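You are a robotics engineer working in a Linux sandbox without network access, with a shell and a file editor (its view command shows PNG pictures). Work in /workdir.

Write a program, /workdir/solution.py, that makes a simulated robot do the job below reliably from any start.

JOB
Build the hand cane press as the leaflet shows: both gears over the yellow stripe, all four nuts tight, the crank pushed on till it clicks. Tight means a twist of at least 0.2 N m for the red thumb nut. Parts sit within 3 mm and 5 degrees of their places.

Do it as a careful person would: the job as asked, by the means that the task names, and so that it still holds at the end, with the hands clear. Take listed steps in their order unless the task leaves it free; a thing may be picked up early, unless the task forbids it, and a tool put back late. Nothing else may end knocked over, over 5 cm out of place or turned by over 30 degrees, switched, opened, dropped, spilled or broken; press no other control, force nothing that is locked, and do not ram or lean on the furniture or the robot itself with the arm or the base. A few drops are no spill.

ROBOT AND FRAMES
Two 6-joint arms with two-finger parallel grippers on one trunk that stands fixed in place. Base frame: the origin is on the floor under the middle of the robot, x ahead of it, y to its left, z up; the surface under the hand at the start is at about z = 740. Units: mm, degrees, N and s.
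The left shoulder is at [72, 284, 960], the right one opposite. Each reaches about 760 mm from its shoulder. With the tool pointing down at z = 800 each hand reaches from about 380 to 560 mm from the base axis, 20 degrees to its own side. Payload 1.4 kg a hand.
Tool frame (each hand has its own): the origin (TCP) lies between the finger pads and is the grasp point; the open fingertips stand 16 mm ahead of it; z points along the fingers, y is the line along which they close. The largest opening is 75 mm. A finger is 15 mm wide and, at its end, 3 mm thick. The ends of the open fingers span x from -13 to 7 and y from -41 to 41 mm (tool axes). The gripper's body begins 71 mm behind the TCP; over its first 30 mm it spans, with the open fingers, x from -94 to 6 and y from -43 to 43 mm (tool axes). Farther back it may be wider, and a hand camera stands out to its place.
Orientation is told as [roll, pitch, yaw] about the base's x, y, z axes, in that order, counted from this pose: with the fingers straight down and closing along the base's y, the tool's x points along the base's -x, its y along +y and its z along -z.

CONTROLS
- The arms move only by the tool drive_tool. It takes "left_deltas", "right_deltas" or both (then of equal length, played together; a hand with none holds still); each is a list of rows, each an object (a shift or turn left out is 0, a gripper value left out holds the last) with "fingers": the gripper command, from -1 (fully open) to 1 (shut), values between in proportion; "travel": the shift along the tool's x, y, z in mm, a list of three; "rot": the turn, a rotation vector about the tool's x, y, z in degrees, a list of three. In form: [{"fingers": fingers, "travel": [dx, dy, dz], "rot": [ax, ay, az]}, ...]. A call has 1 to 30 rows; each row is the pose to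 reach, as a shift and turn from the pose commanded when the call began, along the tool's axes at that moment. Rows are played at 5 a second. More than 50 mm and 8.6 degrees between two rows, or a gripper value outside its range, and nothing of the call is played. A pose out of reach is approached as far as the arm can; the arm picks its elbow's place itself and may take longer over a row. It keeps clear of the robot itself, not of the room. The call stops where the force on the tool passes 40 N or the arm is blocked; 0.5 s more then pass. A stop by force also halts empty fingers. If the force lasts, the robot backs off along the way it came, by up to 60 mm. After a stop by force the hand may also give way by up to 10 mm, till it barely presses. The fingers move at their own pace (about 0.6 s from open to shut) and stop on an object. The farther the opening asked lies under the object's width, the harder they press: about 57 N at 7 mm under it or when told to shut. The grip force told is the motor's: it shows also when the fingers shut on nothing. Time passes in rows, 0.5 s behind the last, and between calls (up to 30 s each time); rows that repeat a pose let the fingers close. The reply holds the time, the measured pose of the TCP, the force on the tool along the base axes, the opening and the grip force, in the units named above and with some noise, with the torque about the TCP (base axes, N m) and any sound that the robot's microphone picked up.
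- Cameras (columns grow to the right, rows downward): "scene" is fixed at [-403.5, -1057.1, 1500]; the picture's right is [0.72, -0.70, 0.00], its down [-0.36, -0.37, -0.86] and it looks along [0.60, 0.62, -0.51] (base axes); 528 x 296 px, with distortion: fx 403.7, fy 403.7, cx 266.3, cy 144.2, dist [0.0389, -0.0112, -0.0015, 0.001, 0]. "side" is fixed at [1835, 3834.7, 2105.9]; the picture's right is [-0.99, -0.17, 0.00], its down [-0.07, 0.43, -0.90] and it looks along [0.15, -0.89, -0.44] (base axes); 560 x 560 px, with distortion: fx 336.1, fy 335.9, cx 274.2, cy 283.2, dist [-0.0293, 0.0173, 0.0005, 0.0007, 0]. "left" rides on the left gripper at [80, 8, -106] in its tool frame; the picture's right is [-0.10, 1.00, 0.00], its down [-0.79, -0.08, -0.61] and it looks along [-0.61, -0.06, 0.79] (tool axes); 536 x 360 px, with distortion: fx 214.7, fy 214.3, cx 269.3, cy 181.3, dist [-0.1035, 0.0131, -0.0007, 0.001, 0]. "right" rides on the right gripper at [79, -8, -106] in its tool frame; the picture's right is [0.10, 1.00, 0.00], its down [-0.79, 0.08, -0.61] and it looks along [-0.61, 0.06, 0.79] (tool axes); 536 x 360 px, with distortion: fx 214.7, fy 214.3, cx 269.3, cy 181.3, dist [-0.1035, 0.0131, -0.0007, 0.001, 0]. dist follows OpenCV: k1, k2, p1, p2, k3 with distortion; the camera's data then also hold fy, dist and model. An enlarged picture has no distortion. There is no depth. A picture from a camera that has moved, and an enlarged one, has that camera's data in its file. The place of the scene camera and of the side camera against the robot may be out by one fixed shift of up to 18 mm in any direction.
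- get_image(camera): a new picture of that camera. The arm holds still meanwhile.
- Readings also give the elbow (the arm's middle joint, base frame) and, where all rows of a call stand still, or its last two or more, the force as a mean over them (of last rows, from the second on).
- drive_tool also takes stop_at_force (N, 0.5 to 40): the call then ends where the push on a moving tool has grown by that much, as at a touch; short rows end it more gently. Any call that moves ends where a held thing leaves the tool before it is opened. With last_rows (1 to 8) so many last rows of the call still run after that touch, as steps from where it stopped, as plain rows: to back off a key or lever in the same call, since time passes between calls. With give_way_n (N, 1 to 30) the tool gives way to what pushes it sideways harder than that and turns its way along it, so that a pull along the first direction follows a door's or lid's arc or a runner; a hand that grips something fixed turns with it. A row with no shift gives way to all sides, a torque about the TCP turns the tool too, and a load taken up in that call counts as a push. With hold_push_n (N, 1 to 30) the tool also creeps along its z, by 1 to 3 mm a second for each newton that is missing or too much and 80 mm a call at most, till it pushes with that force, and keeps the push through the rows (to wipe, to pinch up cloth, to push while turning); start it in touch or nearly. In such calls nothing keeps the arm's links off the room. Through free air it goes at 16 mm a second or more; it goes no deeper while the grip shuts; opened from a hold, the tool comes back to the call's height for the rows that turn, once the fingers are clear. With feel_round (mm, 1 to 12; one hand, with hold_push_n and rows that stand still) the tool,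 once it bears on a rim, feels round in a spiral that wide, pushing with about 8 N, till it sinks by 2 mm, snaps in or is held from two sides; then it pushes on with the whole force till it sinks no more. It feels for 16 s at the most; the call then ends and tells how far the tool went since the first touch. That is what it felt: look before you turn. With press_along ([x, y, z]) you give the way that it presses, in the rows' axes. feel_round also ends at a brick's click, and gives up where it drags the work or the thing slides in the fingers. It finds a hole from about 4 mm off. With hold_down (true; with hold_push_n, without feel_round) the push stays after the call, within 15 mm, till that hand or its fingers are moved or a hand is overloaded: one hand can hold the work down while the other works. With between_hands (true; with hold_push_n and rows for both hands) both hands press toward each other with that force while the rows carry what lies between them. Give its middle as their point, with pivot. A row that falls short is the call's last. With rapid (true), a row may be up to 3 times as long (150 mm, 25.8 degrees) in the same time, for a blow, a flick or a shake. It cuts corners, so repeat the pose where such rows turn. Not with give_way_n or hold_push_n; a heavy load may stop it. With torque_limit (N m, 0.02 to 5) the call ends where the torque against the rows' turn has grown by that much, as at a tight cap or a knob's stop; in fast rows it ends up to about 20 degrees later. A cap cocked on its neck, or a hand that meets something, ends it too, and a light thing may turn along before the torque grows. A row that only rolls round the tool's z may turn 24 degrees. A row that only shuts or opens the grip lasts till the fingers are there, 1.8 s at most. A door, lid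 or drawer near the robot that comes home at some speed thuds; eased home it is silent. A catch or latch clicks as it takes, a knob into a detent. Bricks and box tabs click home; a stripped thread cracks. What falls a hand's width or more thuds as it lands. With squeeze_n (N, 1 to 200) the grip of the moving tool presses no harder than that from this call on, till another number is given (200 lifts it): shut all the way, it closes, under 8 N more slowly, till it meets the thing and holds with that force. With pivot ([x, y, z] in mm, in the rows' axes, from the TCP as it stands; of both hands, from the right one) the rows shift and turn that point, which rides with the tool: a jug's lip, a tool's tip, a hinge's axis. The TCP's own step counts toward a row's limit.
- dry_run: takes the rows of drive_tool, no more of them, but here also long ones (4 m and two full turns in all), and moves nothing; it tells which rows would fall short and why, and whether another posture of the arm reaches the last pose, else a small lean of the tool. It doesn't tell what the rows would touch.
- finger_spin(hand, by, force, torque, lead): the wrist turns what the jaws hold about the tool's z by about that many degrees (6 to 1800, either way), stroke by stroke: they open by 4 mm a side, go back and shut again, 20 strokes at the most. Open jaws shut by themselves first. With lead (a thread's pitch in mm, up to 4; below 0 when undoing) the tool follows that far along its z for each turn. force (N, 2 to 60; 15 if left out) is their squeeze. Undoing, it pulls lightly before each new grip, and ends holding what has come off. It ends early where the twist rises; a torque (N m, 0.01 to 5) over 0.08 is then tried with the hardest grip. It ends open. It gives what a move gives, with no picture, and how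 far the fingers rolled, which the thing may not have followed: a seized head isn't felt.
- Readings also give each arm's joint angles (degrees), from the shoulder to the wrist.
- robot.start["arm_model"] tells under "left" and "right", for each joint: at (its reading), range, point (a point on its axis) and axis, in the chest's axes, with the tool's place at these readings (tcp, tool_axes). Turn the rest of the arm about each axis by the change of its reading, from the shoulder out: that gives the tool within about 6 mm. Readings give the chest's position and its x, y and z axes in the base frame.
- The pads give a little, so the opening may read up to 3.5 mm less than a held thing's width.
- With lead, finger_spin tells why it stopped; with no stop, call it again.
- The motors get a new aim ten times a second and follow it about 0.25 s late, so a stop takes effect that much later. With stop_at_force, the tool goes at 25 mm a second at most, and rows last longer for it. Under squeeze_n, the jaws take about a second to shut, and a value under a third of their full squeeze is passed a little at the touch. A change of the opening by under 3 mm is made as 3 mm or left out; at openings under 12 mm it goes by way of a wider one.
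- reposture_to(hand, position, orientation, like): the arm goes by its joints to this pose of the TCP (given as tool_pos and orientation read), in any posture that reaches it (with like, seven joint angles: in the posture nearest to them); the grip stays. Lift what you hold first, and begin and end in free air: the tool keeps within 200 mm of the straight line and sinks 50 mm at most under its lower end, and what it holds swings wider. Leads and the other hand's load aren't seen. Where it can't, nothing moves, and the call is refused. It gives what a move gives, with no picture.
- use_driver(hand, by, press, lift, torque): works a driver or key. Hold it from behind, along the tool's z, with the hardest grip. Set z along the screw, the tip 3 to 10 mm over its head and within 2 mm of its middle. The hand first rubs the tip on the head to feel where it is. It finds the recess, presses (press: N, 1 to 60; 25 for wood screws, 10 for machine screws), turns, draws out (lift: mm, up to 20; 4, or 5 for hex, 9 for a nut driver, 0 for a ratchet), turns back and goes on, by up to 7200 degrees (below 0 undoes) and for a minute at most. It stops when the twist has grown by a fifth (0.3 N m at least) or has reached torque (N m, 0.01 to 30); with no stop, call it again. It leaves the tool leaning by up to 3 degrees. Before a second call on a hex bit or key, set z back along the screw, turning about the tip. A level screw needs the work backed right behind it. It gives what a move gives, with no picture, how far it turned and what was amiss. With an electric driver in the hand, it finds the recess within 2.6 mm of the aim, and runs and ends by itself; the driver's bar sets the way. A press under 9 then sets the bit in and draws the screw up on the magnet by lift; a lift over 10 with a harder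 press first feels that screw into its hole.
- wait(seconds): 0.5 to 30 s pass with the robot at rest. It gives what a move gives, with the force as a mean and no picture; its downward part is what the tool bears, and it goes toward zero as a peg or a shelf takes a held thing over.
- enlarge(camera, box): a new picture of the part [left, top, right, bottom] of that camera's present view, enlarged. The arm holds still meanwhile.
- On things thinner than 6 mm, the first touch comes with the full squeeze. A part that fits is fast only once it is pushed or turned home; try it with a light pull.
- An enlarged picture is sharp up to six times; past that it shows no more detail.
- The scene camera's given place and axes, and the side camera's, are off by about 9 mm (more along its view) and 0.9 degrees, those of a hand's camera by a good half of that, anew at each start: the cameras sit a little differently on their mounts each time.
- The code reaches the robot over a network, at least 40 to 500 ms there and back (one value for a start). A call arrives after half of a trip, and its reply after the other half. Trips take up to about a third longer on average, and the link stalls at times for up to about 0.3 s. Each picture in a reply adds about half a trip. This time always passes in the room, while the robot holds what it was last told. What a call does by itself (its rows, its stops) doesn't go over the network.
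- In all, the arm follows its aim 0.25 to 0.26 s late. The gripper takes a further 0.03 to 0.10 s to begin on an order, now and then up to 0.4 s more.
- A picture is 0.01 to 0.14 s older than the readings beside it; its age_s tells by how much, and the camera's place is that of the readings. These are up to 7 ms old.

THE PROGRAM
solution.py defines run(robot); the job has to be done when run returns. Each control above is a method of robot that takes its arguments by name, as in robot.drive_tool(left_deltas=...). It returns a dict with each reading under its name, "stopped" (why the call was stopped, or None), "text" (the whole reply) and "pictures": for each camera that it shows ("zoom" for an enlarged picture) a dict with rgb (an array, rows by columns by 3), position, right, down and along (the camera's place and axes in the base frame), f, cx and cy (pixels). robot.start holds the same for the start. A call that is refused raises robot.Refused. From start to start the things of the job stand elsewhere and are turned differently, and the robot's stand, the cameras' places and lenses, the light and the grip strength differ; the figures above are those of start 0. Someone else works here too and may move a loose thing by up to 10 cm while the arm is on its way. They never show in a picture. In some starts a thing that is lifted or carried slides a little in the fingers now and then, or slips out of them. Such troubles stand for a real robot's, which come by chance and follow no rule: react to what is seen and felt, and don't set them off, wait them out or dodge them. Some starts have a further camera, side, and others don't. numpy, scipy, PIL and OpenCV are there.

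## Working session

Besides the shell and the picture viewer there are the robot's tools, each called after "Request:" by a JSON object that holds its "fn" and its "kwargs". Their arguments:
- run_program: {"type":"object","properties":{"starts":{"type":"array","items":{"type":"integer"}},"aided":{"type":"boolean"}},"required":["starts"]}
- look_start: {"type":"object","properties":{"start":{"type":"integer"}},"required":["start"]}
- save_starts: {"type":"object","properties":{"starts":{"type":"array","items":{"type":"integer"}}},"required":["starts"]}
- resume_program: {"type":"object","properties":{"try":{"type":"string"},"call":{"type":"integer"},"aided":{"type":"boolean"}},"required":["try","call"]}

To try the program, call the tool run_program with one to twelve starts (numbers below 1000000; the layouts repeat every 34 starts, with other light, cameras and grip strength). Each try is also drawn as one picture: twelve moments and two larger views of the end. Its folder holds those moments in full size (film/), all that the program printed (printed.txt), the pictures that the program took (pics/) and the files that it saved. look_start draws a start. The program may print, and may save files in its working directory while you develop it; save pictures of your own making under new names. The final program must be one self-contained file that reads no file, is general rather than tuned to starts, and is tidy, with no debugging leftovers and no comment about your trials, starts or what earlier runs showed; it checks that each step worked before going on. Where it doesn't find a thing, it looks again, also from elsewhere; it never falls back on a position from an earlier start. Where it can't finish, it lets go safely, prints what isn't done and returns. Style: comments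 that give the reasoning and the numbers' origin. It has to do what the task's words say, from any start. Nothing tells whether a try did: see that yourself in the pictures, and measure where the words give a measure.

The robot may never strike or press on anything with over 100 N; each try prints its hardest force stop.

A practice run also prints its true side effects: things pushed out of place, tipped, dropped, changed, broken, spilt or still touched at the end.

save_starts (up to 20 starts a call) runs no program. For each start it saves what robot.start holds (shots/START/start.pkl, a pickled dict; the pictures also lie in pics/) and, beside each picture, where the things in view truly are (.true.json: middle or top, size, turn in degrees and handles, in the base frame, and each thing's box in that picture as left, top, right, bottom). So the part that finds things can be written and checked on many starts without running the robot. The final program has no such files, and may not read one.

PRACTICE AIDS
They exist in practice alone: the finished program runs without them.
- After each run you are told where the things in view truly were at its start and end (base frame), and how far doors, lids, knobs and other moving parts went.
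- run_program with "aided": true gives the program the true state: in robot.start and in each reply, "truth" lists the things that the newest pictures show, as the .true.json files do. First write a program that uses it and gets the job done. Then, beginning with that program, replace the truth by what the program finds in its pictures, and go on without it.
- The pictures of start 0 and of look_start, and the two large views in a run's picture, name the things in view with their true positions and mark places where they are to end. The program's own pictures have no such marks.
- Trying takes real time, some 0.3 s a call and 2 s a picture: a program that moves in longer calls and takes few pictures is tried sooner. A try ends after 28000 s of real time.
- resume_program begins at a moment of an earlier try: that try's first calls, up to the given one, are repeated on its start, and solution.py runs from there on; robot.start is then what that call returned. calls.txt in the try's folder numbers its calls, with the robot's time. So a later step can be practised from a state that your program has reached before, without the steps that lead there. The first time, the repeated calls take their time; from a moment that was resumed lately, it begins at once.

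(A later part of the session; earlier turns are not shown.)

```bash
cd /workdir; cat src/70_kinds.py src/75_find.py src/80_grips.py
```

```text
# ----------------------------------------------------------------------------
# The kinds of part: how they look, how they may lie, and how to hold them
# ----------------------------------------------------------------------------
X_AXIS, Y_AXIS = np.eye(3)[:2]
HALF_TURN = [np.eye(4), turn('z', 180)]
ANY_SIDE_UP = HALF_TURN + [turn('x', 180), turn('y', 180)]


def all_round(axis):
    return [turn(axis, a) for a in range(0, 360, 15)]


class Kind:
    """weight: in N. sure: a likeness that only a true fit reaches. twins: the turns that leave the part as it was.
    ups: its directions that point up when it rests flat."""

    def __init__(self, name, count, weight, shape, colour, sure, twins, ups, leans=True):
        self.name, self.count, self.weight, self.shape, self.colour = name, count, weight, shape, colour
        self.sure, self.twins, self.leans = sure, np.array(twins), leans
        self.rests = [least_turn(np.array(up) + 1e-6, UP) for up in ups]
        self.flat = self.distinct([rot('z', a) @ R for R in self.rests for a in range(0, 360, 6)], 4)
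        self.tilted = None

    def distinct(self, turns, degrees):
        """Thins out a list of turns, so that no two, twins counted, lie closer than so many degrees."""
        kept = turns[0][None]
        for R in turns[1:]:
            traces = (R @ self.twins[:, :3, :3]).reshape(-1, 9) @ kept.reshape(-1, 9).T
            if traces.max() < 1 + 2 * np.cos(np.radians(degrees + 7.5 * (len(self.twins) > 4))):
                kept = np.concatenate([kept, R[None]])
        return kept

    def any_way(self):
        """Turns that cover all the ways in which it might lean."""
        if self.tilted is None:
            slim = self.shape.radius > 45      # a long part leans by little, but its heading matters more
            leans = [rot('x', a) @ rot('y', b) for a in (-16, 0, 16) for b in (-8, 0, 8)]
            turns = ([R @ lean for R in self.flat for lean in leans] if slim else
                     list(Rotation.random(3000, random_state=0).as_matrix()))
            self.tilted = self.distinct(turns, 6 if slim else 15)
        return self.tilted

    def lowest(self, R):
        """The height of its lowest point above its origin, for a turn or a stack of them."""
        return (R[..., 2, :] @ self.shape.corners.T).min(-1)


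PAN = Kind('pan', 1, 0.6, pan_shape(), 'grey', 0.73, HALF_TURN, [UP, Y_AXIS])
STRAINER = Kind('strainer', 1, 0.5, strainer_shape(), 'grey', 0.74, HALF_TURN, [UP], False)
BRASS = Kind('brass block', 2, 1.7, block_shape(13.8, 1, 0), 'brass', 0.68, HALF_TURN, [UP, -UP, X_AXIS, Y_AXIS])
WHITE = Kind('white block', 2, 0.5, block_shape(26.8, 1, 1), 'white', 0.69, ANY_SIDE_UP, [UP, X_AXIS, Y_AXIS])
BLACK = Kind('black block', 2, 0.3, block_shape(12.8, 0, 1), 'dark', 0.72, HALF_TURN, [UP, -UP, X_AXIS, Y_AXIS])
SHORT = Kind('short roller', 2, 5.0, roller_shape(78), 'grey or dark', 0.6, all_round('x'), [UP], False)
LONG = Kind('long roller', 1, 5.3, roller_shape(103), 'grey or dark', 0.6, all_round('x'), [UP], False)
BRIDGE = Kind('bridge', 2, 0.7, bridge_shape(), 'grey', 0.74, ANY_SIDE_UP, [UP, X_AXIS], False)
NUT = Kind('nut', 4, 0.2, nut_shape(), 'red', 0.72, all_round('z'), [UP, -UP, X_AXIS])
FEED = Kind('feed plate', 1, 0.3, feed_shape(), 'yellow', 0.62, HALF_TURN, [UP, -UP, Y_AXIS])
CRANK = Kind('crank', 1, 1.0, crank_shape(), 'green or red', 0.58, [np.eye(4)], [X_AXIS, Y_AXIS, -Y_AXIS])
# The order of search, the plainest to see first. Both rollers are sought as short ones and told apart later.
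KINDS = [FEED, CRANK, NUT, BRASS, SHORT, PAN, STRAINER, WHITE, BRIDGE, BLACK]
FRAME = frame_shape()


# ----------------------------------------------------------------------------
# Recognising parts in a picture
# ----------------------------------------------------------------------------
def likeness(picture, kind, T, screens=()):
    """How well the picture bears out a part at pose T, from 0 to 1, and the share of it that is in view."""
    edges = Edges(picture, kind.shape, T, 3, kind.colour, screens)
    seen = kind.shape.seen_skin(apply(inv(T), picture.eye), 150)
    skin = apply(T, kind.shape.skin[seen[kind.shape.coloured(seen, T[2, :3])]])
    skin = skin[picture.shows(skin, screens)]
    if edges.count < 20 or len(skin) < 10:
        return 0.0, 0.0
    met = (edges.weight * np.exp(-0.5 * (edges.offset / 1.2) ** 2)).sum(1)
    met = met / (met + 0.1)
    tint = sample(picture.colour(kind.colour), picture.project(skin)[0][None]).mean()
    rim = edges.outline / (edges.outline.sum() + 1)
    around = sample(picture.colour(kind.colour), (edges.u + 5 * edges.n)[None])[0] @ rim
    return (met.mean() + met @ rim) / 2 * (0.4 + 0.6 * tint) * (1 - 0.3 * ramp(around, 0.25, 0.6)), edges.share


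def refine(picture, kind, T, stiffness, mm, screens=(), belief=None):
    """Fits a part whose edges may lie so many mm off in the picture."""
    per_mm = picture.f / picture.project(apply(T, kind.shape.middle))[1]
    reaches = np.geomspace(max(mm * per_mm, 4), 3, 3 + (mm * per_mm > 12)).astype(int)
    T = fit(picture, kind.shape, T, stiffness, reaches, kind.colour, screens, belief, 200)[0]
    if kind is NUT and per_mm > 3:      # from near, its ribs show; glare often hides the red of its top
        return max([fit(picture, kind.shape, T @ turn('z', a), stiffness, (8, 5, 3, 3), None, screens) for a in (0, 10, -10)],
                   key=lambda found: found[1])[0]
    return T


def recognise(picture, kind, pixel, screens=()):
    """The best (likeness, pose) for a part of this kind that lies on the table at about this pixel."""
    shape, best = kind.shape, (0.0, None)
    foot = TABLE_Z + BOARD + (5 if kind in (SHORT, LONG) else -2)      # rollers lie in cradles; a few parts are off the boards
    for leaning in (False, True)[:1 + kind.leans]:
        turns = kind.any_way() if leaning else kind.flat
        middles = turns @ shape.middle
        poses = np.tile(np.eye(4), (len(turns), 1, 1))
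        poses[:, :3, :3] = turns
        poses[:, :3, 3] = picture.on_level(np.tile(pixel, (len(turns), 1)), foot - kind.lowest(turns) + middles[:, 2]) - middles
        for T in guesses(picture, shape, kind.colour, poses, 0.5, 8 if leaning else 4, 0.08):
            T[:3, 3] += (picture.eye - T[:3, 3]) * (foot - kind.lowest(T[:3, :3]) - T[2, 3]) / (picture.eye - T[:3, 3])[2]
            T = refine(picture, kind, T, springs((10, 10, 3), 10 if leaning else (0.6, 0.6, 10)), 0.1 * shape.radius + 2, screens)
            score, share = likeness(picture, kind, T, screens)
            # Most parts lie flat and the right way up; a part that is mostly hidden proves little.
            score *= min(1, 0.1 + share) * (1 - 0.04 * leaning - 0.08 * ramp((T @ kind.twins)[:, 2, 2].max(), 0.7, -0.5))
            score *= 1 - 0.5 * ramp(abs(T[2, 3] + kind.lowest(T[:3, :3]) - foot), 10, 25)
            if score > best[0]:
                best = (score, T)
        if best[0] > kind.sure + 0.05 or best[0] < 0.25:
            break
    return best


def outline_mask(picture, shape, T):
    mask = np.zeros(picture.size[::-1], np.uint8)
    for piece in shape.pieces:
        u, depth = picture.project(apply(T, piece))
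        if depth.min() > 20:
            cv2.fillConvexPoly(mask, cv2.convexHull(np.clip(u, -5000, 5000).round().astype(np.int32)), 1)
    spare = int(np.clip(4 * picture.f / picture.project(apply(T, shape.middle))[1], 1, 20))      # 4 mm
    return cv2.dilate(mask, np.ones((2 * spare + 1,) * 2)) > 0


def spots(picture, kind, zone, most):
    """Pixels in the zone (a mask) round which there is enough of the kind's colour to be such a part."""
    scale = 0.25
    tint = picture.shrunk(picture.colour(kind.colour) * zone, scale)
    rows, columns = np.indices(tint.shape)
    pixels = (np.dstack([columns, rows]) + 0.5) / scale - 0.5
    per_mm = scale * picture.f / picture.project(picture.on_level(pixels, TABLE_Z + 20))[1]
    sides = np.sort(np.ptp(kind.shape.corners, axis=0))
    sigma = 0.5 * kind.shape.radius * np.median(per_mm)
    # The colour's area within a Gaussian window, against that of the part's smallest face.
    area = cv2.GaussianBlur(tint / per_mm ** 2, (0, 0), sigma, borderType=cv2.BORDER_CONSTANT) * 2 * np.pi * sigma ** 2
    found = []
    while len(found) < most and area.max() > 0.3 * sides[0] * sides[1]:
        at = np.unravel_index(area.argmax(), area.shape)
        found.append(pixels[at])
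        area[np.hypot(rows - at[0], columns - at[1]) < 1.1 * kind.shape.radius * per_mm[at]] = 0
    return found


class Part:
    def __init__(self, kind, T):
        self.kind, self.pose, self.fitted = kind, T, False
        self.rise = 0.0      # how much higher than that it showed in the last close look, by the arm's errors

    @property
    def middle(self):
        return apply(self.pose, self.kind.shape.middle)

    def overlaps(self, other):
        """Whether the two would fill the same room, so that one of them is a mistake."""
        small, large = sorted((self, other), key=lambda part: part.kind.shape.radius)
        points = apply(inv(large.pose) @ small.pose, small.kind.shape.skin[::5])
        return np.mean(large.kind.shape.distance(points) < 3) > 0.3


class Ground:
    """The table top and the two boards as convex outlines in the base's x and y, from their colours."""
    CELL = 3.0

    def __init__(self, pictures, bench):
        self.bench = bench
        cells = np.stack(np.meshgrid(np.arange(-570, 570, self.CELL), np.arange(-390, 240, self.CELL), [BOARD / 2]), -1)[:, :, 0]
        self.cells = apply(bench, cells)
        votes = np.zeros((3,) + cells.shape[:2])
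        for picture in pictures:
            u, depth = picture.project(self.cells)
            hidden = np.any([outline_mask(picture, shape, T) for shape, T, _ in picture.screens + [(FRAME, bench, 0)]], axis=0)
            weight = picture.inside(u) * (1 - sample(hidden.astype(np.float32), u)) * (300 / np.maximum(depth, 150)) ** 4
            votes += weight * np.array([np.ones_like(weight), *[sample(picture.colour(c), u) for c in ('wood', 'board')]])
        seen, wood, board = votes
        board = self.patches(board > 0.5 * seen + 0.01, 5)
        self.boards = [self.rectangle(self.cells[half]) for half in (board & (cells[..., 0] < 0), board & (cells[..., 0] > 0))
                       if half.sum() * self.CELL ** 2 > 100 ** 2]
        self.table = cv2.convexHull(self.cells[board | self.patches(wood > 0.5 * seen + 0.01, 11)][:, :2].astype(np.float32))[:, 0]

    def patches(self, mask, thinnest):
        """A mask without streaks under so many cells wide, and without patches under 60 mm square."""
        mask = cv2.morphologyEx(mask.astype(np.uint8), cv2.MORPH_CLOSE, np.ones((3, 3)))
        labels, stats = cv2.connectedComponentsWithStats(cv2.morphologyEx(mask, cv2.MORPH_OPEN, np.ones((thinnest,) * 2)))[1:3]
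        return (labels > 0) & (stats[:, 4] * self.CELL ** 2 > 60 ** 2)[labels]

    @staticmethod
    def rectangle(points):
        """The rectangle round the points along whose sides most of them lie; parts may hide its corners."""
        turns = rot('z', np.arange(0, 90, 0.5))[:, :2, :2]
        turned = points[::3, :2] @ turns
        low, high = turned.min(1), turned.max(1)
        k = ((turned < low[:, None] + 10) | (turned > high[:, None] - 10)).sum((1, 2)).argmax()
        return np.array([low[k], (high[k, 0], low[k, 1]), high[k], (low[k, 0], high[k, 1])]) @ turns[k].T

    @staticmethod
    def within(outline, points):
        """How far points lie inside a convex outline, in mm."""
        inward = unit((np.roll(outline, -1, axis=0) - outline) @ [[0, 1], [-1, 0]])
        inward *= np.sign(np.sum((outline.mean(0) - outline) * inward, axis=1))[:, None]
        return (points[..., :2] @ inward.T - np.sum(outline * inward, axis=1)).min(-1)

    def on_board(self, points):
        return np.max([self.within(b, points) for b in self.boards] + [np.full(points.shape[:-1], -1e3)], axis=0)

    def height(self, points):
        """The level of what lies beneath; a board's edge is known to a few mm only."""
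        return TABLE_Z + BOARD * ramp(self.on_board(points), -5, -1)

    def beyond(self, points):
        """How far points lie behind the far edge of the nearer board, where the leaflet and the wall begin."""
        local = apply(inv(self.bench), points)
        ends = [apply(inv(self.bench), np.c_[b, np.zeros(4)]) for b in self.boards]
        far = [max([e[:, 1].max() for e in ends if s * e[:, 0].mean() > 0] + [80]) for s in (-1, 1)]
        return local[..., 1] - np.where(local[..., 0] < -150, far[0], far[1])

    def zone(self, picture):
        """The pixels in which a part that lies on the table could show."""
        points = picture.on_level(np.dstack(np.indices(picture.size[::-1])[::-1]), TABLE_Z + 15)
        return (self.within(self.table, points) > -15) & (self.beyond(points) < 12)


def long_end(pictures, T):
    """How much steel shows where only the long roller has a shaft; the two are alike otherwise."""
    steel = [0.5]
    for picture in pictures:
        if picture.shows(apply(T, [(-50, 0, 0), (100, 0, 0)])).all():
            end = apply(refine(picture, SHORT, T, springs(5, 2), 6), [(x, 0, 0) for x in range(84, 101, 2)])
            steel.append(sample(picture.colour(SHORT.colour), picture.project(end)[0][None]).mean())
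    return np.mean(steel)


def find_parts(pictures, ground, press, known):
    """Looks for all parts that are not among the known ones; returns those found."""
    zones, screens, parts = [ground.zone(picture) for picture in pictures], [], list(known)

    def explain(shape, T):
        screens.append((shape, T, 1.0))
        for picture, zone in zip(pictures, zones):
            zone &= ~outline_mask(picture, shape, T)

    for picture, zone in zip(pictures, zones):
        for shape, T, _ in picture.screens:
            zone &= ~outline_mask(picture, shape, T)
    for shape, T in [(FRAME, press)] + [(part.kind.shape, part.pose) for part in known]:
        explain(shape, T)
    for kind in KINDS:
        missing = kind.count - sum(kind is (SHORT if part.kind is LONG else part.kind) for part in parts)
        if not missing:
            continue
        # Spots far from a picture's border go first: there the whole part shows.
        places = [(picture, u) for picture, zone in zip(pictures, zones) for u in spots(picture, kind, zone, missing + 3)]
        places.sort(key=lambda place: -np.minimum(place[1], place[0].size - place[1]).min() / place[0].f)
        found = []
        for picture, u in places:
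            sure = [part for score, part in found if score > kind.sure]
            if len(sure) >= missing:
                break
            if any(outline_mask(picture, kind.shape, part.pose)[int(u[1]), int(u[0])] for part in sure):
                continue
            score, T = recognise(picture, kind, u, screens)
            if (score > kind.sure - 0.2 and ground.within(ground.table, T[:3, 3]) > -8 and ground.beyond(T[:3, 3]) < 5
                    and not any(Part(kind, T).overlaps(other) for other in parts)):
                rivals = [entry for entry in found if Part(kind, T).overlaps(entry[1])]
                if all(score > entry[0] for entry in rivals):
                    found = [entry for entry in found if entry not in rivals] + [(score, Part(kind, T))]
        for score, part in sorted(found, key=lambda entry: -entry[0])[:missing]:
            parts.append(part)
            explain(kind.shape, part.pose)
    rollers = [part for part in parts[len(known):] if part.kind is SHORT]
    if rollers and not any(part.kind is LONG for part in known):
        ends = [long_end(pictures, part.pose) for part in rollers]
        if max(ends) > 0.5 or sum(part.kind is SHORT for part in parts) == 2:
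            rollers[np.argmax(ends)].kind = LONG
    return parts[len(known):]


# ----------------------------------------------------------------------------
# The room that a hand takes up, the grips on each kind of part, and the parts' places
# ----------------------------------------------------------------------------
PLAY = 5.0        # room between each open finger and the part
AMPLE = 8.0       # more clearance than this makes no difference


def hand_samples():
    """Points on one finger, and on the rest of the hand, each with the margin it needs as a fourth column."""
    tip = prism('z', [16], [(-6, 0), (6, 0), (6, 3), (-6, 3)])      # the fingertips stand 16 mm ahead of the TCP
    first, *others = finger_pieces(0)
    end, root = Shape([np.vstack([tip, first]), others[0]], pitch=4), Shape(others[1:], pitch=9)
    finger = [np.vstack([s.points[s.sharp], s.skin]) for s in (end, root)]
    finger = np.vstack([np.c_[p, np.full(len(p), margin)] for p, margin in zip(finger, (0.5, 1.5))])
    body = Shape([box((-91, 4), (-40, 40), (-98, -70))], pitch=9)
    rack = box(np.linspace(-91, 3, 12), np.linspace(-36, 36, 9), [-69])      # close enough together to meet a stud
    rest = [(np.vstack([body.points, body.skin, rack]), 5), (lathe('z', [(z, 22) for z in range(-110, -200, -15)], (-44, 0), 10), 12),
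            (np.linspace((-20, 0, -124), (80, 0, -116), 12), 8), ([(86, y, -114) for y in (-8, 8)], 14)]      # wrist, camera
    return finger, np.vstack([np.c_[p, np.full(len(p), margin)] for p, margin in rest])


FINGER_SAMPLES, BODY_SAMPLES = hand_samples()
HAND_SAMPLES = np.vstack([FINGER_SAMPLES, FINGER_SAMPLES * (1, -1, 1, 1), BODY_SAMPLES]).astype(np.float32)
HAND_OPENS = np.repeat(np.float32([0.5, -0.5, 0]), [len(FINGER_SAMPLES), len(FINGER_SAMPLES), len(BODY_SAMPLES)])
# A few of its outermost points, for a quick test against the table.
HAND_CORNERS = np.insert(np.vstack([prism('y', (-5, 5), [(7, 17), (-7, 17), (-15.5, 4), (96, -114)]),
                                    box((-96, 8), (-44, 44), (-102, -66))]), 3, 1, axis=1)


def hand_points(tools, openings):
    tools = np.asarray(tools, np.float32)
    points = HAND_SAMPLES[:, :3] @ tools[:, :3, :3].transpose(0, 2, 1) + tools[:, None, :3, 3]
    return points + (np.float32(openings).reshape(-1, 1) * HAND_OPENS)[..., None] * tools[:, None, :3, 1]


def room(points, margins, solids):
    """For each row of points, the least distance to the solids less the points' margins, at most AMPLE."""
    out = np.full(len(points), AMPLE)
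    reach = AMPLE + margins
    for shape, T in solids:
        corners = apply(T, shape.probes)
        rows, columns = np.nonzero(points[..., 2] - reach < corners[:, 2].max())
        near = points[rows, columns]
        for k in (0, 1):
            keep = np.abs(near[:, k] - corners[:, k].mean()) < np.ptp(corners[:, k]) / 2 + reach[columns]
            rows, columns, near = rows[keep], columns[keep], near[keep]
        for i in range(0, len(rows), 20000):
            part = slice(i, i + 20000)
            np.minimum.at(out, rows[part], shape.distance(apply(inv(T), near[part])) - margins[columns[part]])
    return out


def pinches(point, across, down, width, angles, backs, cost=0.0):
    """Grips that close along across, at point. The fingers point along down, turned about across by each
    of the angles; the TCP stays so many mm (backs) short of the point. Each is (tool pose, width, cost)."""
    for a, (rank, back), side in itertools.product(angles, enumerate(backs), (1, -1)):
        y, z = side * np.array(across), from_rotvec(np.array(across) * a) @ down
        yield pose(point - back * z, np.array([np.cross(y, z), y, z]).T), width, cost + 0.6 * rank


def give_grips(kind, *families):
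    """Keeps the grips that differ and in which only the pads touch the part. kind.grips[i, j] is grip i on twin j."""
    tools, widths, costs = [np.array(a) for a in zip(*itertools.chain(*families))]
    free = room(hand_points(tools, widths + 4), HAND_SAMPLES[:, 3], [(kind.shape, np.eye(4))]) > 0
    kept = []
    for i in np.flatnonzero(free):
        if not kept or np.abs((kind.twins @ tools[i])[:, None] - tools[kept]).max((2, 3)).min() > 0.01:
            kept.append(i)
    kind.grips, kind.widths, kind.grip_costs = kind.twins @ tools[kept][:, None], widths[kept], costs[kept]


def block_grips(half):
    """Across the faces, as it goes between the posts; or across a flange, to stand it up."""
    return (pinches((0, 0, half - 10), X_AXIS, -UP, 25, range(-180, 180, 10), (2, 6, 10, 14)),
            pinches((10.6, 0, half - 13.8), Y_AXIS, -X_AXIS, 40, range(-105, 106, 15), (0, 4), 2))


def roller_grips():
    """Across the body. The gear draws the centre of weight some 10 mm its way."""
    return [pinches((x, 0, 0), Y_AXIS, -UP, 49, range(-50, 51, 10), (2,), ((x + 10) / 25) ** 2) for x in range(-40, 41, 10)]


for block, half in ((BRASS, 13.8), (WHITE, 26.8), (BLACK, 12.8)):
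    give_grips(block, *block_grips(half))
for roller in (SHORT, LONG):
    give_grips(roller, *roller_grips())
give_grips(NUT, pinches((0, 0, 3), Y_AXIS, -UP, 26, range(-180, 180, 10), (6, 8)))
give_grips(BRIDGE, *[pinches((0, y, 3), X_AXIS, -UP, 22, range(-70, 71, 10), (6, 8.5, 11), y / 10) for y in (0, 15)])
give_grips(FEED, pinches((0, 0, 3), X_AXIS, -UP, 48, range(-70, 71, 10), (5, 7.5)),
           pinches((21, 0, 0), Y_AXIS, -UP, 31, range(-180, 180, 15), (3, 6), 2))
give_grips(PAN, *[pinches((x, 0, 2), Y_AXIS, -UP, 56, range(-50, 51, 10), (5, 8), (x / 35) ** 2) for x in range(0, 45, 4)])
give_grips(STRAINER, pinches((0, 0, 7), X_AXIS, -UP, 40, range(-60, 61, 10), (8.5, 11)),
           pinches((0, 0, 7), Y_AXIS, -UP, 3, range(-50, 51, 10), (8.5, 11), 1))
give_grips(CRANK, *[pinches((x, 0, 0), rot('x', a) @ Y_AXIS, -X_AXIS, 25, range(-120, 121, 15), [back], x / 3 - 5)
                    for a in range(0, 180, 30) for x, back in ((15, 4), (18, 6), (19, 9))],
           pinches((12, 0, 0), X_AXIS, -UP, 24, range(-150, 151, 15), (3, 6), 3),
           *[pinches((36, 0, -73), a, -X_AXIS, 20, range(-135, 136, 15), (5, 8), 4) for a in (Y_AXIS, UP)])


class Place:
    """Where a part belongs, in press axes. way: the offsets from there along which it comes in, the farthest
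    first; the hand looks and corrects at those listed in stations. drop: how far it may slide down by itself.
    lean: by how many degrees it is tipped about x at each offset, and spin: by how many for good."""

    def __init__(self, kind, where, way, stations, drop=0.0, lean=(), spin=0):
        self.kind, self.pose, self.stations, self.drop = kind, pose(where, rot('x', spin)), stations, drop
        self.way = [pose(np.add(where, offset), rot('x', spin + a)) for offset, a in itertools.zip_longest(way, lean, fillvalue=0)]
        self.part = None


def from_above(kind, where, mouths, drop=0.0):
    """mouths: the heights of its underside at which to look; it starts clear of the studs."""
    foot = where[2] + kind.lowest(np.eye(3))
    return Place(kind, where, [(0, 0, z - foot) for z in (STUD_TOP + 22, *mouths)], range(1, len(mouths) + 1), drop)


def leaflet():
    """The leaflet's steps in their order, each a list of places. The heights stack up from the parts' sizes."""
    sides, mouth = (CHEEK_X, -CHEEK_X), POST_TOP + 6
    return [[Place(PAN, (0, 0, FLOOR_TOP + 13.6), [(0, -85, 156), (0, 0, 152), (0, 0, 75), (0, 0, 14)], [1, 2], 3, (12, 12))],
            [from_above(STRAINER, (0, 0, FLOOR_TOP + 14), (mouth + 4, FLOOR_TOP + 35), 3)],
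            [from_above(BRASS, (x, 0, WALL_TOP + 15), (mouth,), 60) for x in sides],
            [from_above(SHORT, (0, 0, WALL_TOP + 29.5), (mouth, WALL_TOP + 32), 3)],
            [from_above(WHITE, (x, 0, WALL_TOP + 56), (mouth,), 30) for x in sides],
            [from_above(LONG, (0, 0, WALL_TOP + 83), (mouth, WALL_TOP + 86), 3)],
            [from_above(BLACK, (x, 0, WALL_TOP + 96), (mouth,), 22) for x in sides],
            [from_above(BRIDGE, (x, 0, POST_TOP + 7.5), (STUD_TOP + 5,), 3) for x in sides],
            [from_above(NUT, (x, y, POST_TOP + 22), (STUD_TOP + 4,)) for y in (STUD_Y, -STUD_Y) for x in sides],
            [Place(FEED, (0, PIN_Y, PIER_TOP + 12.5), [(0, -35, 110), (0, -35, 30), (0, -2, 23)], [2], 3)],
            # The roller turns, so one of these will do for the crank; best with its arm hanging down.
            [Place(CRANK, (86, 0, WALL_TOP + 83), [(45, 0, 40), (45, 0, 0), (23, 0, 0)], [2], spin=a) for a in range(-90, 121, 30)]]
```

```bash
cd /workdir; cat src/85_plan.py src/90_bench.py
```

```text
# ----------------------------------------------------------------------------
# Planning: which hand takes a part how, and where it is put down on the way
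# ----------------------------------------------------------------------------
HOVER = 60.0      # above a grip, the fingertips then clear the tallest loose part
CRADLES = Shape(mirrored([box((56, 68), (-18, 18), (-32, 0))], 'x'), pitch=10)
# Turns of the tool about the middle of the pads; one that lowers a finger may go with drawing back by 3 mm.
SKEWS = np.array([shift(z=7 - back) @ turn(axis, a) @ shift(z=-7) for axis, a, back in
                  [('z', 0, 0), ('z', 15, 0), ('z', -15, 0), *itertools.product('x', (12, -12, 24, -24), (0, 3))]])


def strain(room):
    """The cost of a posture with so many degrees left to the joints' limits."""
    return np.where(room > 4, (np.maximum(14 - room, 0) / 5) ** 2, np.inf)


def tightness(clearance):
    return np.where(clearance > 0, 4 * (1 - clearance / AMPLE) ** 2, np.inf)


def lifted(tools, mm):
    """Tool poses raised by so many mm, in the plane of the pads so that they slide off what they held."""
    out = np.array(tools)
    y = out[..., :3, 1]
    out[..., :3, 3] += mm * unit(UP - y[..., 2:] * y)
    return out


class World:
    """What is known to lie where."""

    def __init__(self, press, ground):
        self.press, self.ground, self.parts, self.fixtures = press, ground, [], []

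    def solids(self, *without, press=None):
        press = self.press if press is None else press
        return ([(FRAME, press)] + self.fixtures +
                [(p.kind.shape, press @ p.pose if p.fitted else p.pose) for p in self.parts if p not in without])

    def hovering(self, kind, T):
        """How far a part at pose T would be above its rest on the table, a board or (5 mm higher) cradles."""
        corners = apply(T, kind.shape.corners)
        return (corners[:, 2] - self.ground.height(corners)).min() - 5 * (kind in (SHORT, LONG))

    def clearance(self, side, tools, openings, solids, load=None, spare=0.0):
        """Of the hand and forearm at each tool pose, and of the points (tool axes) of what it holds.

        It is reckoned up to AMPLE + spare.
        """
        q = joints(side, tools)
        reach, height = wrist_point(q)
        wrist = shoulder(side) + rot('z', q[:, 0])[..., 0] * (reach[:, None] + 20) + UP * height[:, None]
        knuckle = tools[:, :3, 3] - HAND * tools[:, :3, 2] - TCP_OFF_AXIS * tools[:, :3, 0]
        points, margins = [hand_points(tools, openings), np.stack([wrist, knuckle], 1)], [HAND_SAMPLES[:, 3], [48, 48]]
        if load is not None:
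            points.append(load @ tools[:, :3, :3].transpose(0, 2, 1) + tools[:, None, :3, 3])
            margins.append(np.full(len(load), 3))
        points, margins = np.concatenate(points, 1).astype(np.float32), np.concatenate(margins)
        out = room(points, margins + spare, solids) + spare
        rows, columns = np.nonzero(points[..., 2] - margins < TABLE_Z + BOARD + AMPLE + spare)
        low = points[rows, columns]
        # A fingertip that brushes the table does no harm, so less room is wanted there.
        np.minimum.at(out, rows, 3 * (low[:, 2] - margins[columns] - self.ground.height(low)))
        # The leaflet leans back by about a third of its height.
        some = points[:, ::7]
        return np.minimum(out, (25 + 0.35 * (some[..., 2] - TABLE_Z) - self.ground.beyond(some)).min(1))

    @staticmethod
    def reach_costs(side, tools, level=TABLE_Z):
        """The cost of each of these tool poses above a bare top at that level."""
        cost = np.full(tools.shape[:-2], np.inf)
        down = (tools[..., 2, 2] < -0.15) & (np.abs(tools[..., 2, 1]) < 0.9) & ((tools[..., 2, :] @ HAND_CORNERS.T).min(-1) > level)
        tools = tools[down]
        cost[down] = (strain(np.minimum(slack(joints(side, tools)), slack(joints(side, lifted(tools, HOVER)))))
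                      + (1 + tools[:, 2, 2]) ** 2 * 4)
        return cost

    def table_costs(self, side, kind, tools, solids, wanted=True):
        """As reach_costs for the wanted ones of a kind's grips, with the solids and the table in the way."""
        cost = np.where(np.reshape(wanted, (-1, 1)), self.reach_costs(side, tools), np.inf)
        for mm in (0, 25, HOVER):
            i, j = np.nonzero(cost < np.inf)
            if len(i):
                tight = tightness(self.clearance(side, lifted(tools[i, j], mm), kind.widths[i] + 2 * PLAY, solids))
                cost[i, j] += tight if mm == 0 else 0.2 * tight
        return cost

    def pick_costs(self, side, part, later=None, without=None):
        """The cost of each grip on a part where it lies, and the tool's poses for them.

        later: what each grip will cost afterward. Unless a good one fits square, the fingers may
        also close askew; the part then rights itself between the pads.
        """
        kind, wanted = part.kind, True if later is None else later < np.inf
        tools = part.pose @ kind.grips
        cost = self.table_costs(side, kind, tools, self.solids(part, without), wanted)
        if later is not None and (cost.min(1) + later).min() <= later.min() + 12:
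            return cost, tools
        wanted = wanted & (cost.min(1) == np.inf)
        costs = [cost] + [self.table_costs(side, kind, tools @ skew, self.solids(without), wanted) + 6 + norm(gap(np.eye(4), skew)) / 3
                          for skew in SKEWS[1:]]
        return np.min(costs, axis=0), tools @ SKEWS[np.argmin(costs, axis=0)]

    def place_costs(self, side, place, press, hand=None):
        """The cost of each grip for fitting a part, and how far above its place the hand has to let go.

        Given a hand that holds it already, only that grip is judged, and by 3 mm and degrees more kindly.
        """
        kind, solids = place.kind, [(FRAME, press)] + [(p.kind.shape, press @ p.pose) for p in self.parts if p.fitted]
        grips, widths, grace = (kind.grips, kind.widths, 0) if hand is None else (inv(hand.held)[None, None], np.array([hand.width]), 3)
        corners = [*place.way, place.pose]
        poses = corners[:1] + [T for a, b in zip(corners, corners[1:]) for T in line(a, b, 5 if place.drop > 10 else 15, 5)]
        cost = np.zeros(grips.shape[:2])
        drop, going = np.full(cost.shape, np.inf), np.ones(cost.shape, bool)
        if kind is CRANK:    # it is pushed on by its hub; the farther the wrist is off the shaft's line, the more it bends
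            going = (norm(grips[..., 1:3, 3]) < 10 + 2 * grace) & (np.abs(grips[..., 0, 1]) < 0.5)
            cost = (norm((grips @ (-TCP_OFF_AXIS, 0, -HAND, 1))[..., 1:3]) / 60) ** 2 + angle(place.pose[:3, 2], UP) / 15
        for T in poses:
            i, j = np.nonzero(going)
            tools, offset = press @ T @ grips[i, j], T[:3, 3] - place.pose[:3, 3]
            here = strain(slack(joints(side, tools)) + grace) + np.where(tools[:, 2, 2] < 0.1 + 0.05 * grace, 0, np.inf)
            ok = here < np.inf
            if ok.any():
                here[ok] += tightness(self.clearance(side, tools[ok], widths[i[ok]] + 7, solids) + 0.5 + grace)
            ok = here < (np.where(norm(offset) < place.drop, 2 + cost[i, j], np.inf) if place.drop > 10 else np.inf)
            going[i, j] = ok
            cost[i[ok], j[ok]], drop[i[ok], j[ok]] = np.maximum(cost[i, j], here)[ok], norm(offset)
        if kind is NUT:      # held nearly upright, it doesn't swivel when it bears on the stud
            cost = cost + 12 * (1 + grips[..., 2, 2])
        return np.where(drop <= place.drop + 0.1 + grace, cost + drop / 15, np.inf), drop

    def strokes(self, side, place, grip):
        """For every 5 degrees that a grip on a nut is turned clockwise, how much farther the hand can turn from there."""
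        tools = self.press @ place.pose @ turn('z', -np.arange(0, 360, 5)) @ grip
        free = (slack(joints(side, tools)) > 5) & (slack(joints(side, shift(z=35) @ tools)) > 1)
        if free.any():
            free[free] = self.clearance(side, shift(z=3) @ tools[free], 42, self.solids(place.part)) > 0
        # A step must also be a short one for the wrist, which can't pass from one end of its roll to the other.
        q = joints(side, tools)
        free &= np.roll(free, -1) & (np.abs(np.roll(q, -1, axis=0) - q).max(1) < 20)
        return 5 * np.cumprod([np.roll(free, -k) for k in range(46)], axis=0).sum(0)

    def resting_places(self, kind, solids):
        """Spots well inside the table's edge that are clear of the solids.

        Returns for each spot the poses in which a part could rest there, and their costs.
        """
        ground, radius = self.ground, kind.shape.radius
        spots = ground.cells[::5, ::5].reshape(-1, 3).copy()
        spots = spots[(ground.within(ground.table, spots) > min(radius, 45) + 15) & (ground.beyond(spots) < -radius)]
        spots[:, 2] = ground.height(spots)
        clear = np.min([shape.distance(apply(inv(T), spots + (0, 0, z))) for shape, T in solids for z in (5, 25)], axis=0) - radius
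        cost = (np.maximum(55 - clear, 0) / 20) ** 2 + (norm(spots[:, :2] - (400, 0)) / 250) ** 2
        cost += 25 * (np.abs(ground.on_board(spots)) < min(radius, 55) + 3)      # on a board's edge it would lean
        best = []
        for k in np.argsort(cost):
            if (clear[k] > 6 or not best) and len(best) < 18 and all(norm(spots[k] - spots[best]) > 48):
                best.append(k)
        rests = kind.flat[::1 if len(kind.twins) > 4 else 3]
        poses = np.array([[pose(spot - R @ kind.shape.middle * (1, 1, 0) - UP * kind.lowest(R), R) for R in rests] for spot in spots[best]])
        return poses, cost[best, None] + 3 * (1 - (poses[..., None, :, :] @ kind.twins)[..., 2, 2].max(-1))

    def stopover(self, part, starts, ends, keep_out=()):
        """Where to put a part down so that a hand can take it to its place from there.

        starts and ends: for each side, the costs of the grips for taking it now and for fitting it.
        Returns (cost, side, pose, that side's grip costs there), or None.
        """
        kind, solids = part.kind, self.solids(part) + list(keep_out)
        poses, extra = self.resting_places(kind, solids)
        reach = {side: np.vstack([self.reach_costs(side, some[:, None, None] @ kind.grips, some[0, 2, 3] + kind.lowest(some[0, :3, :3])).min(-1)
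                                  for some in poses]) for side in starts}
        spots, poses, extra = np.indices(extra.shape)[0].ravel(), poses.reshape(-1, 4, 4), extra.ravel()
        first, last = [{side: cost.min(1) + kind.grip_costs for side, cost in costs.items()} for costs in (starts, ends)]

        def cheapest(costs, there):
            return np.min([(costs[side] + there[side]).min(-1) for side in there], axis=0)

        def total(there):
            return cheapest(first, there) + np.minimum(cheapest(last, there), 80)

        # A grip that won't do for fitting it may still do for carrying it on to a second stop.
        onward = extra + cheapest(last, reach)
        last = {side: np.minimum(last[side], 25 + kind.grip_costs + (reach[side] + onward[:, None]).min(0)) for side in reach}
        bounds = extra + total(reach)
        best, tried = (np.inf,), np.zeros(spots[-1] + 1)
        for k in np.argsort(bounds):
            if bounds[k] > best[0] - 3 or tried.sum() >= 30 and best[0] < np.inf:
                break
            if tried[spots[k]] < (4 if best[0] < np.inf else 10):
                tried[spots[k]] += 1
                wanted = {side: (first[side] < np.inf) | (last[side] + reach[side][k] < bounds[k] + 8) for side in starts}
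                there = {side: self.table_costs(side, kind, poses[k] @ kind.grips, solids, wanted[side]) for side in starts}
                cost = extra[k] + total({side: there[side].min(1) for side in there})
                if cost < best[0]:
                    side = min(there, key=lambda side: (first[side] + there[side].min(1)).min())
                    best = (cost, side, poses[k], there[side])
        return best if best[0] < np.inf else None


# ----------------------------------------------------------------------------
# Getting about, and getting to know the bench
# ----------------------------------------------------------------------------
class Unfinished(Exception):
    """A step could not be done."""


def folded(side, yaw):
    """A posture with the hand drawn in, high above the table; yaw counts outward."""
    return np.array([yaw * side, -8, 92, 78, 0, 0.0])


def seek_frame(picture, point):
    """The best (pose, score) for the press frame, turned any way, along the line of sight to a point."""
    poses = np.array([pose(picture.eye + k * (point - picture.eye) - 50 * UP, rot('z', a))
                      for a in range(-180, 180, 6) for k in np.geomspace(0.75, 1.33, 9)])
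    fits = [fit(picture, FRAME, T, springs(30, 6), (24, 16, 10, 6), 'green', most=200)
            for T in guesses(picture, FRAME, 'green', poses, 0.5, 10, 0.04)]
    T = max(fits, key=lambda found: found[1])[0]
    return max([fit(picture, FRAME, T @ twin, springs(30, 6), (10, 6, 4), 'green')[:2] for twin in HALF_TURN],
               key=lambda found: found[1])


class Bench:
    """Both hands, and what they have seen."""
    FRAME_MET = 0.55      # share of the frame's edges that a true fit meets

    def __init__(self, robot):
        self.robot, self.hands = robot, {side: Hand(robot, name) for name, side in SIDES.items()}
        self.world = None
        self.stands, self.sightings = [], []      # where the frame has stood; (hand, readings, stand, frame in the camera)

    # -- getting about -------------------------------------------------------
    def travel(self, hand, q, opening=None):
        """To posture q, over the lowest arch that is clear; the other hand gets out of the way first."""
        other = self.hands[-hand.side]
        if np.abs(other.q - folded(other.side, 20)).max() > 6:
            self.arch(other, folded(other.side, 20))
        return self.arch(hand, q, opening)

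    def arch(self, hand, q, opening=None):
        start, world, best = hand.q, self.world, (-np.inf, None)
        level = max(wrist_point(start)[1], wrist_point(q)[1])
        load = None if hand.part is None else apply(hand.held, hand.part.kind.shape.skin[::4])
        for height in [-np.inf, level] + [h for h in (130, 180, 230, 280, 330, 380) if h > level + 20]:
            corners = [start, raised(start, height), raised((start + q) / 2, height), raised(q, height), q]
            path = np.vstack([np.linspace(a, b, int(np.abs(b - a).max() / 2.5) + 2)[1:] for a, b in zip(corners, corners[1:])])
            tools = forward(hand.side, path)
            if world is None or world.ground is None:
                spare = min(height - 200, 0)      # with the wrist this high the hand clears the press
            else:
                # The arm trails its aim and cuts corners, so away from the ends it needs more room.
                way = np.cumsum(norm(np.diff(np.vstack([hand.tool[:3, 3], tools[:, :3, 3]]), axis=0)))
                wanted = np.minimum(0.25 * np.minimum(way, way[-1] - way) - 3, 22)
                spare = (world.clearance(hand.side, tools, max(hand.opening, opening or 0), world.solids(hand.part), load, 16)
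                         - wanted).min()
            if spare > best[0] + 1:
                best = (spare, corners[1:])
            if spare >= 0:
                break
        corners = [c for c, last in zip(best[1], [start] + best[1]) if np.abs(c - last).max() > 0.1] or [q]
        return hand.play(corners[:-1] + [q + DEADBAND * np.sign(q - ([start] + corners)[-2])], opening)

    def viewpoint(self, hand, point, distance, heading, dip, roll=0, off=16):
        """The posture nearest to looking at a point from so far along this heading and dip, or None.

        The point then shows off degrees from the tool's z, where the fingers don't hide it.
        """
        a, e, d = [v.ravel() for v in np.meshgrid(np.arange(-100, 101, 10), np.arange(15, 86, 5),
                                                  distance * np.array([0.8, 1, 1.2, 1.45, 1.75]))]
        aim = rot('z', a) @ rot('y', e)
        tools = np.tile(np.eye(4), (len(a), 1, 1))
        tools[:, :3, :3] = aim @ rot('x', roll) @ rot('y', off - 90) @ TOOL_DOWN
        tools[:, :3, 3] = point - d[:, None] * aim[..., 0] - tools[:, :3, :3] @ hand.mount[:3, 3]
        q = joints(hand.side, tools)
        ends = np.array([(0, 45, 16), (0, -45, 16), *box((0, -94), (-65, 65), [-58]), (95, 0, -106), (-44, 0, -200)])
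        ends = ends @ tools[:, :3, :3].transpose(0, 2, 1) + tools[:, None, :3, 3]
        local, bench = apply(inv(self.world.press), ends), apply(inv(self.stands[0]), ends)
        over_press = (np.abs(local[..., 0]) < 170) & (np.abs(local[..., 1]) < 150)
        # High over the loose parts and higher over the press; short of the leaflet, the trunk and the other arm.
        free = ((ends[..., 2] > TABLE_Z + np.where(over_press, 235, 140)) & (bench[..., 1] < 40) & (ends[..., 0] > 170)).all(1)
        free &= (slack(q) > 8) & (tools[:, 1, 3] * hand.side > -120)
        cost = np.where(free, ((a - heading) / 25) ** 2 + ((e - dip) / 10) ** 2 + (np.log(d / distance) / 0.15) ** 2, np.inf)
        return q[cost.argmin()] if free.any() else None

    # -- the frame as a gauge for the arms -------------------------------------
    def sight_frame(self, hand, picture, T, score):
        """Notes a sighting; then fits the arms' joint offsets and the frame's stands to all sightings."""
        if score < self.FRAME_MET:
            return False
        if not self.stands:
            self.stands.append(T)
        self.sightings.append((hand.side, hand.read_q, len(self.stands) - 1, inv(picture.camera) @ T))

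        def unpack(p):
            return {1: p[:6], -1: p[6:12]}, [pose((x, y, TABLE_Z), rot('z', a)) for x, y, a in p[12:].reshape(-1, 3)]

        def misfit(p):
            offsets, stands = unpack(p)
            # A sighting is good to about 1.5 mm and 0.3 degrees; the offsets are some 2 degrees.
            return np.concatenate([gap(stands[k], forward(side, q + offsets[side] + sag(q)) @ self.hands[side].mount @ C)
                                   / np.repeat((1.5, 0.3), 3) for side, q, k, C in self.sightings] + [p[:12] / 2])

        start = np.concatenate([self.hands[1].offsets, self.hands[-1].offsets] +
                               [(*S[:2, 3], np.degrees(np.arctan2(S[1, 0], S[0, 0]))) for S in self.stands])
        offsets, self.stands = unpack(least_squares(misfit, start, loss='soft_l1', f_scale=2).x)
        for side, offset in offsets.items():
            self.hands[side].offsets = offset
        self.world = self.world or World(None, None)
        self.world.press = self.stands[-1]
        return True

    def view_frame(self, hand, turned, dip, roll):
        """Sights the frame from the front, turned by so many degrees toward the hand's own side."""
        press = self.world.press
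        middle, front = apply(press, 70 * UP), np.degrees(np.arctan2(press[1, 1], press[0, 1]))
        q = self.viewpoint(hand, middle, 300, front - turned * hand.side, dip, roll, 22)
        if q is None or not self.travel(hand, q, WIDEST):
            return False
        picture = hand.look(apply(press, FRAME.probes), 25)
        T = guesses(picture, FRAME, 'green', press[None], 0.4, 1, 0.04)[0]
        T, score, _ = fit(picture, FRAME, T, springs(30, 6), (24, 16, 10, 6, 4), 'green')
        return self.sight_frame(hand, picture, T, score) or self.sight_frame(hand, picture, *seek_frame(picture, middle))

    def get_bearings(self):
        hands = list(self.hands.values())
        for hand in hands:
            hand.resync()
        drive_both(hands, [[folded(hand.side, -15)] for hand in hands], (WIDEST, WIDEST))
        for hand in hands:
            hand.find_mount()
        for yaw, hand in itertools.product((-15, -40, 10), hands):
            if self.stands:
                break
            self.travel(hand, folded(hand.side, yaw))
            picture = hand.look()
            stats, middles = cv2.connectedComponentsWithStats((picture.colour('green') > 0.5).astype(np.uint8))[2:]
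            points = picture.on_level(middles[1:], TABLE_Z + 50)
            areas = stats[1:, 4] * (norm(points[:, :2]) < 950) * (points[:, 0] > 150)      # within the arms' reach
            for k in np.argsort(-areas)[:2]:
                if areas[k] > 100 and not self.stands:
                    close = hand.look(points[k], 160)
                    self.sight_frame(hand, close, *seek_frame(close, points[k]))
        if not self.stands:
            raise Unfinished('the press frame was not found')
        for hand in hands[::-1]:
            # Views that differ in every joint, so that each offset shows.
            seen = [self.view_frame(hand, *view) for view in ((0, 30, 0), (20, 50, 60), (35, 55, -60), (70, 35, 0), (20, 65, 0))]
            if not any(seen):
                raise Unfinished(f'the {hand.name} camera could not make out the press frame')

    # -- the loose parts -------------------------------------------------------
    def overview(self, hand, point, turned=0, distance=310, margin=160):
        """A picture of the table round a point, or None if the hand can't get a view of it."""
        toward = point - shoulder(hand.side)
        q = self.viewpoint(hand, point, distance, np.degrees(np.arctan2(toward[1], toward[0])) + turned, 65, 0, 14)
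        return hand.look(point, margin) if q is not None and self.travel(hand, q, WIDEST) else None

    def balance(self, hand, picture):
        """Sets a camera's gains by the table top in front of the frame."""
        points = apply(self.stands[0], box(range(-60, 61, 10), range(-200, -94, 10), [0]))
        points = points[picture.shows(points)]
        if len(points) > 20:
            shade = np.median(sample(picture.rgb, picture.project(points)[0][None])[0], axis=0)
            # A saturated channel tells nothing; green is the last to get there but blue.
            hand.gains[:] = TABLE_RGB / shade if shade.max() < 240 else TABLE_RGB[1] / shade[1]

    def tour(self, turned=0, distance=310):
        pictures = []
        for side, hand in self.hands.items():
            for x, y in ((50, -170), (200, -160), (360, -160), (360, 10), (200, 10)):
                picture = self.overview(hand, apply(self.stands[0], (-side * x, y, BOARD)), turned * side, distance)
                if picture is not None:
                    pictures.append(picture)
                    if x < 100 and len(self.stands) == 1:
                        self.balance(hand, picture)
        return pictures

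    def note_parts(self, pictures):
        """Adds to the world the missing parts that the pictures show."""
        world = self.world
        known = [Part(p.kind, world.press @ p.pose if p.fitted else p.pose) for p in world.parts]
        found = find_parts(pictures, world.ground, world.press, known)
        for part in found:
            part.pose = shift(z=-world.hovering(part.kind, part.pose)) @ part.pose
            if part.kind in (SHORT, LONG):
                world.fixtures.append((CRADLES, part.pose))
        world.parts += found
        return found

    def survey(self):
        pictures = self.tour()
        self.world.ground = Ground(pictures, self.stands[0])
        self.note_parts(pictures)
        if len(self.world.parts) < sum(kind.count for kind in KINDS):
            self.note_parts(self.tour(25, 260))
```

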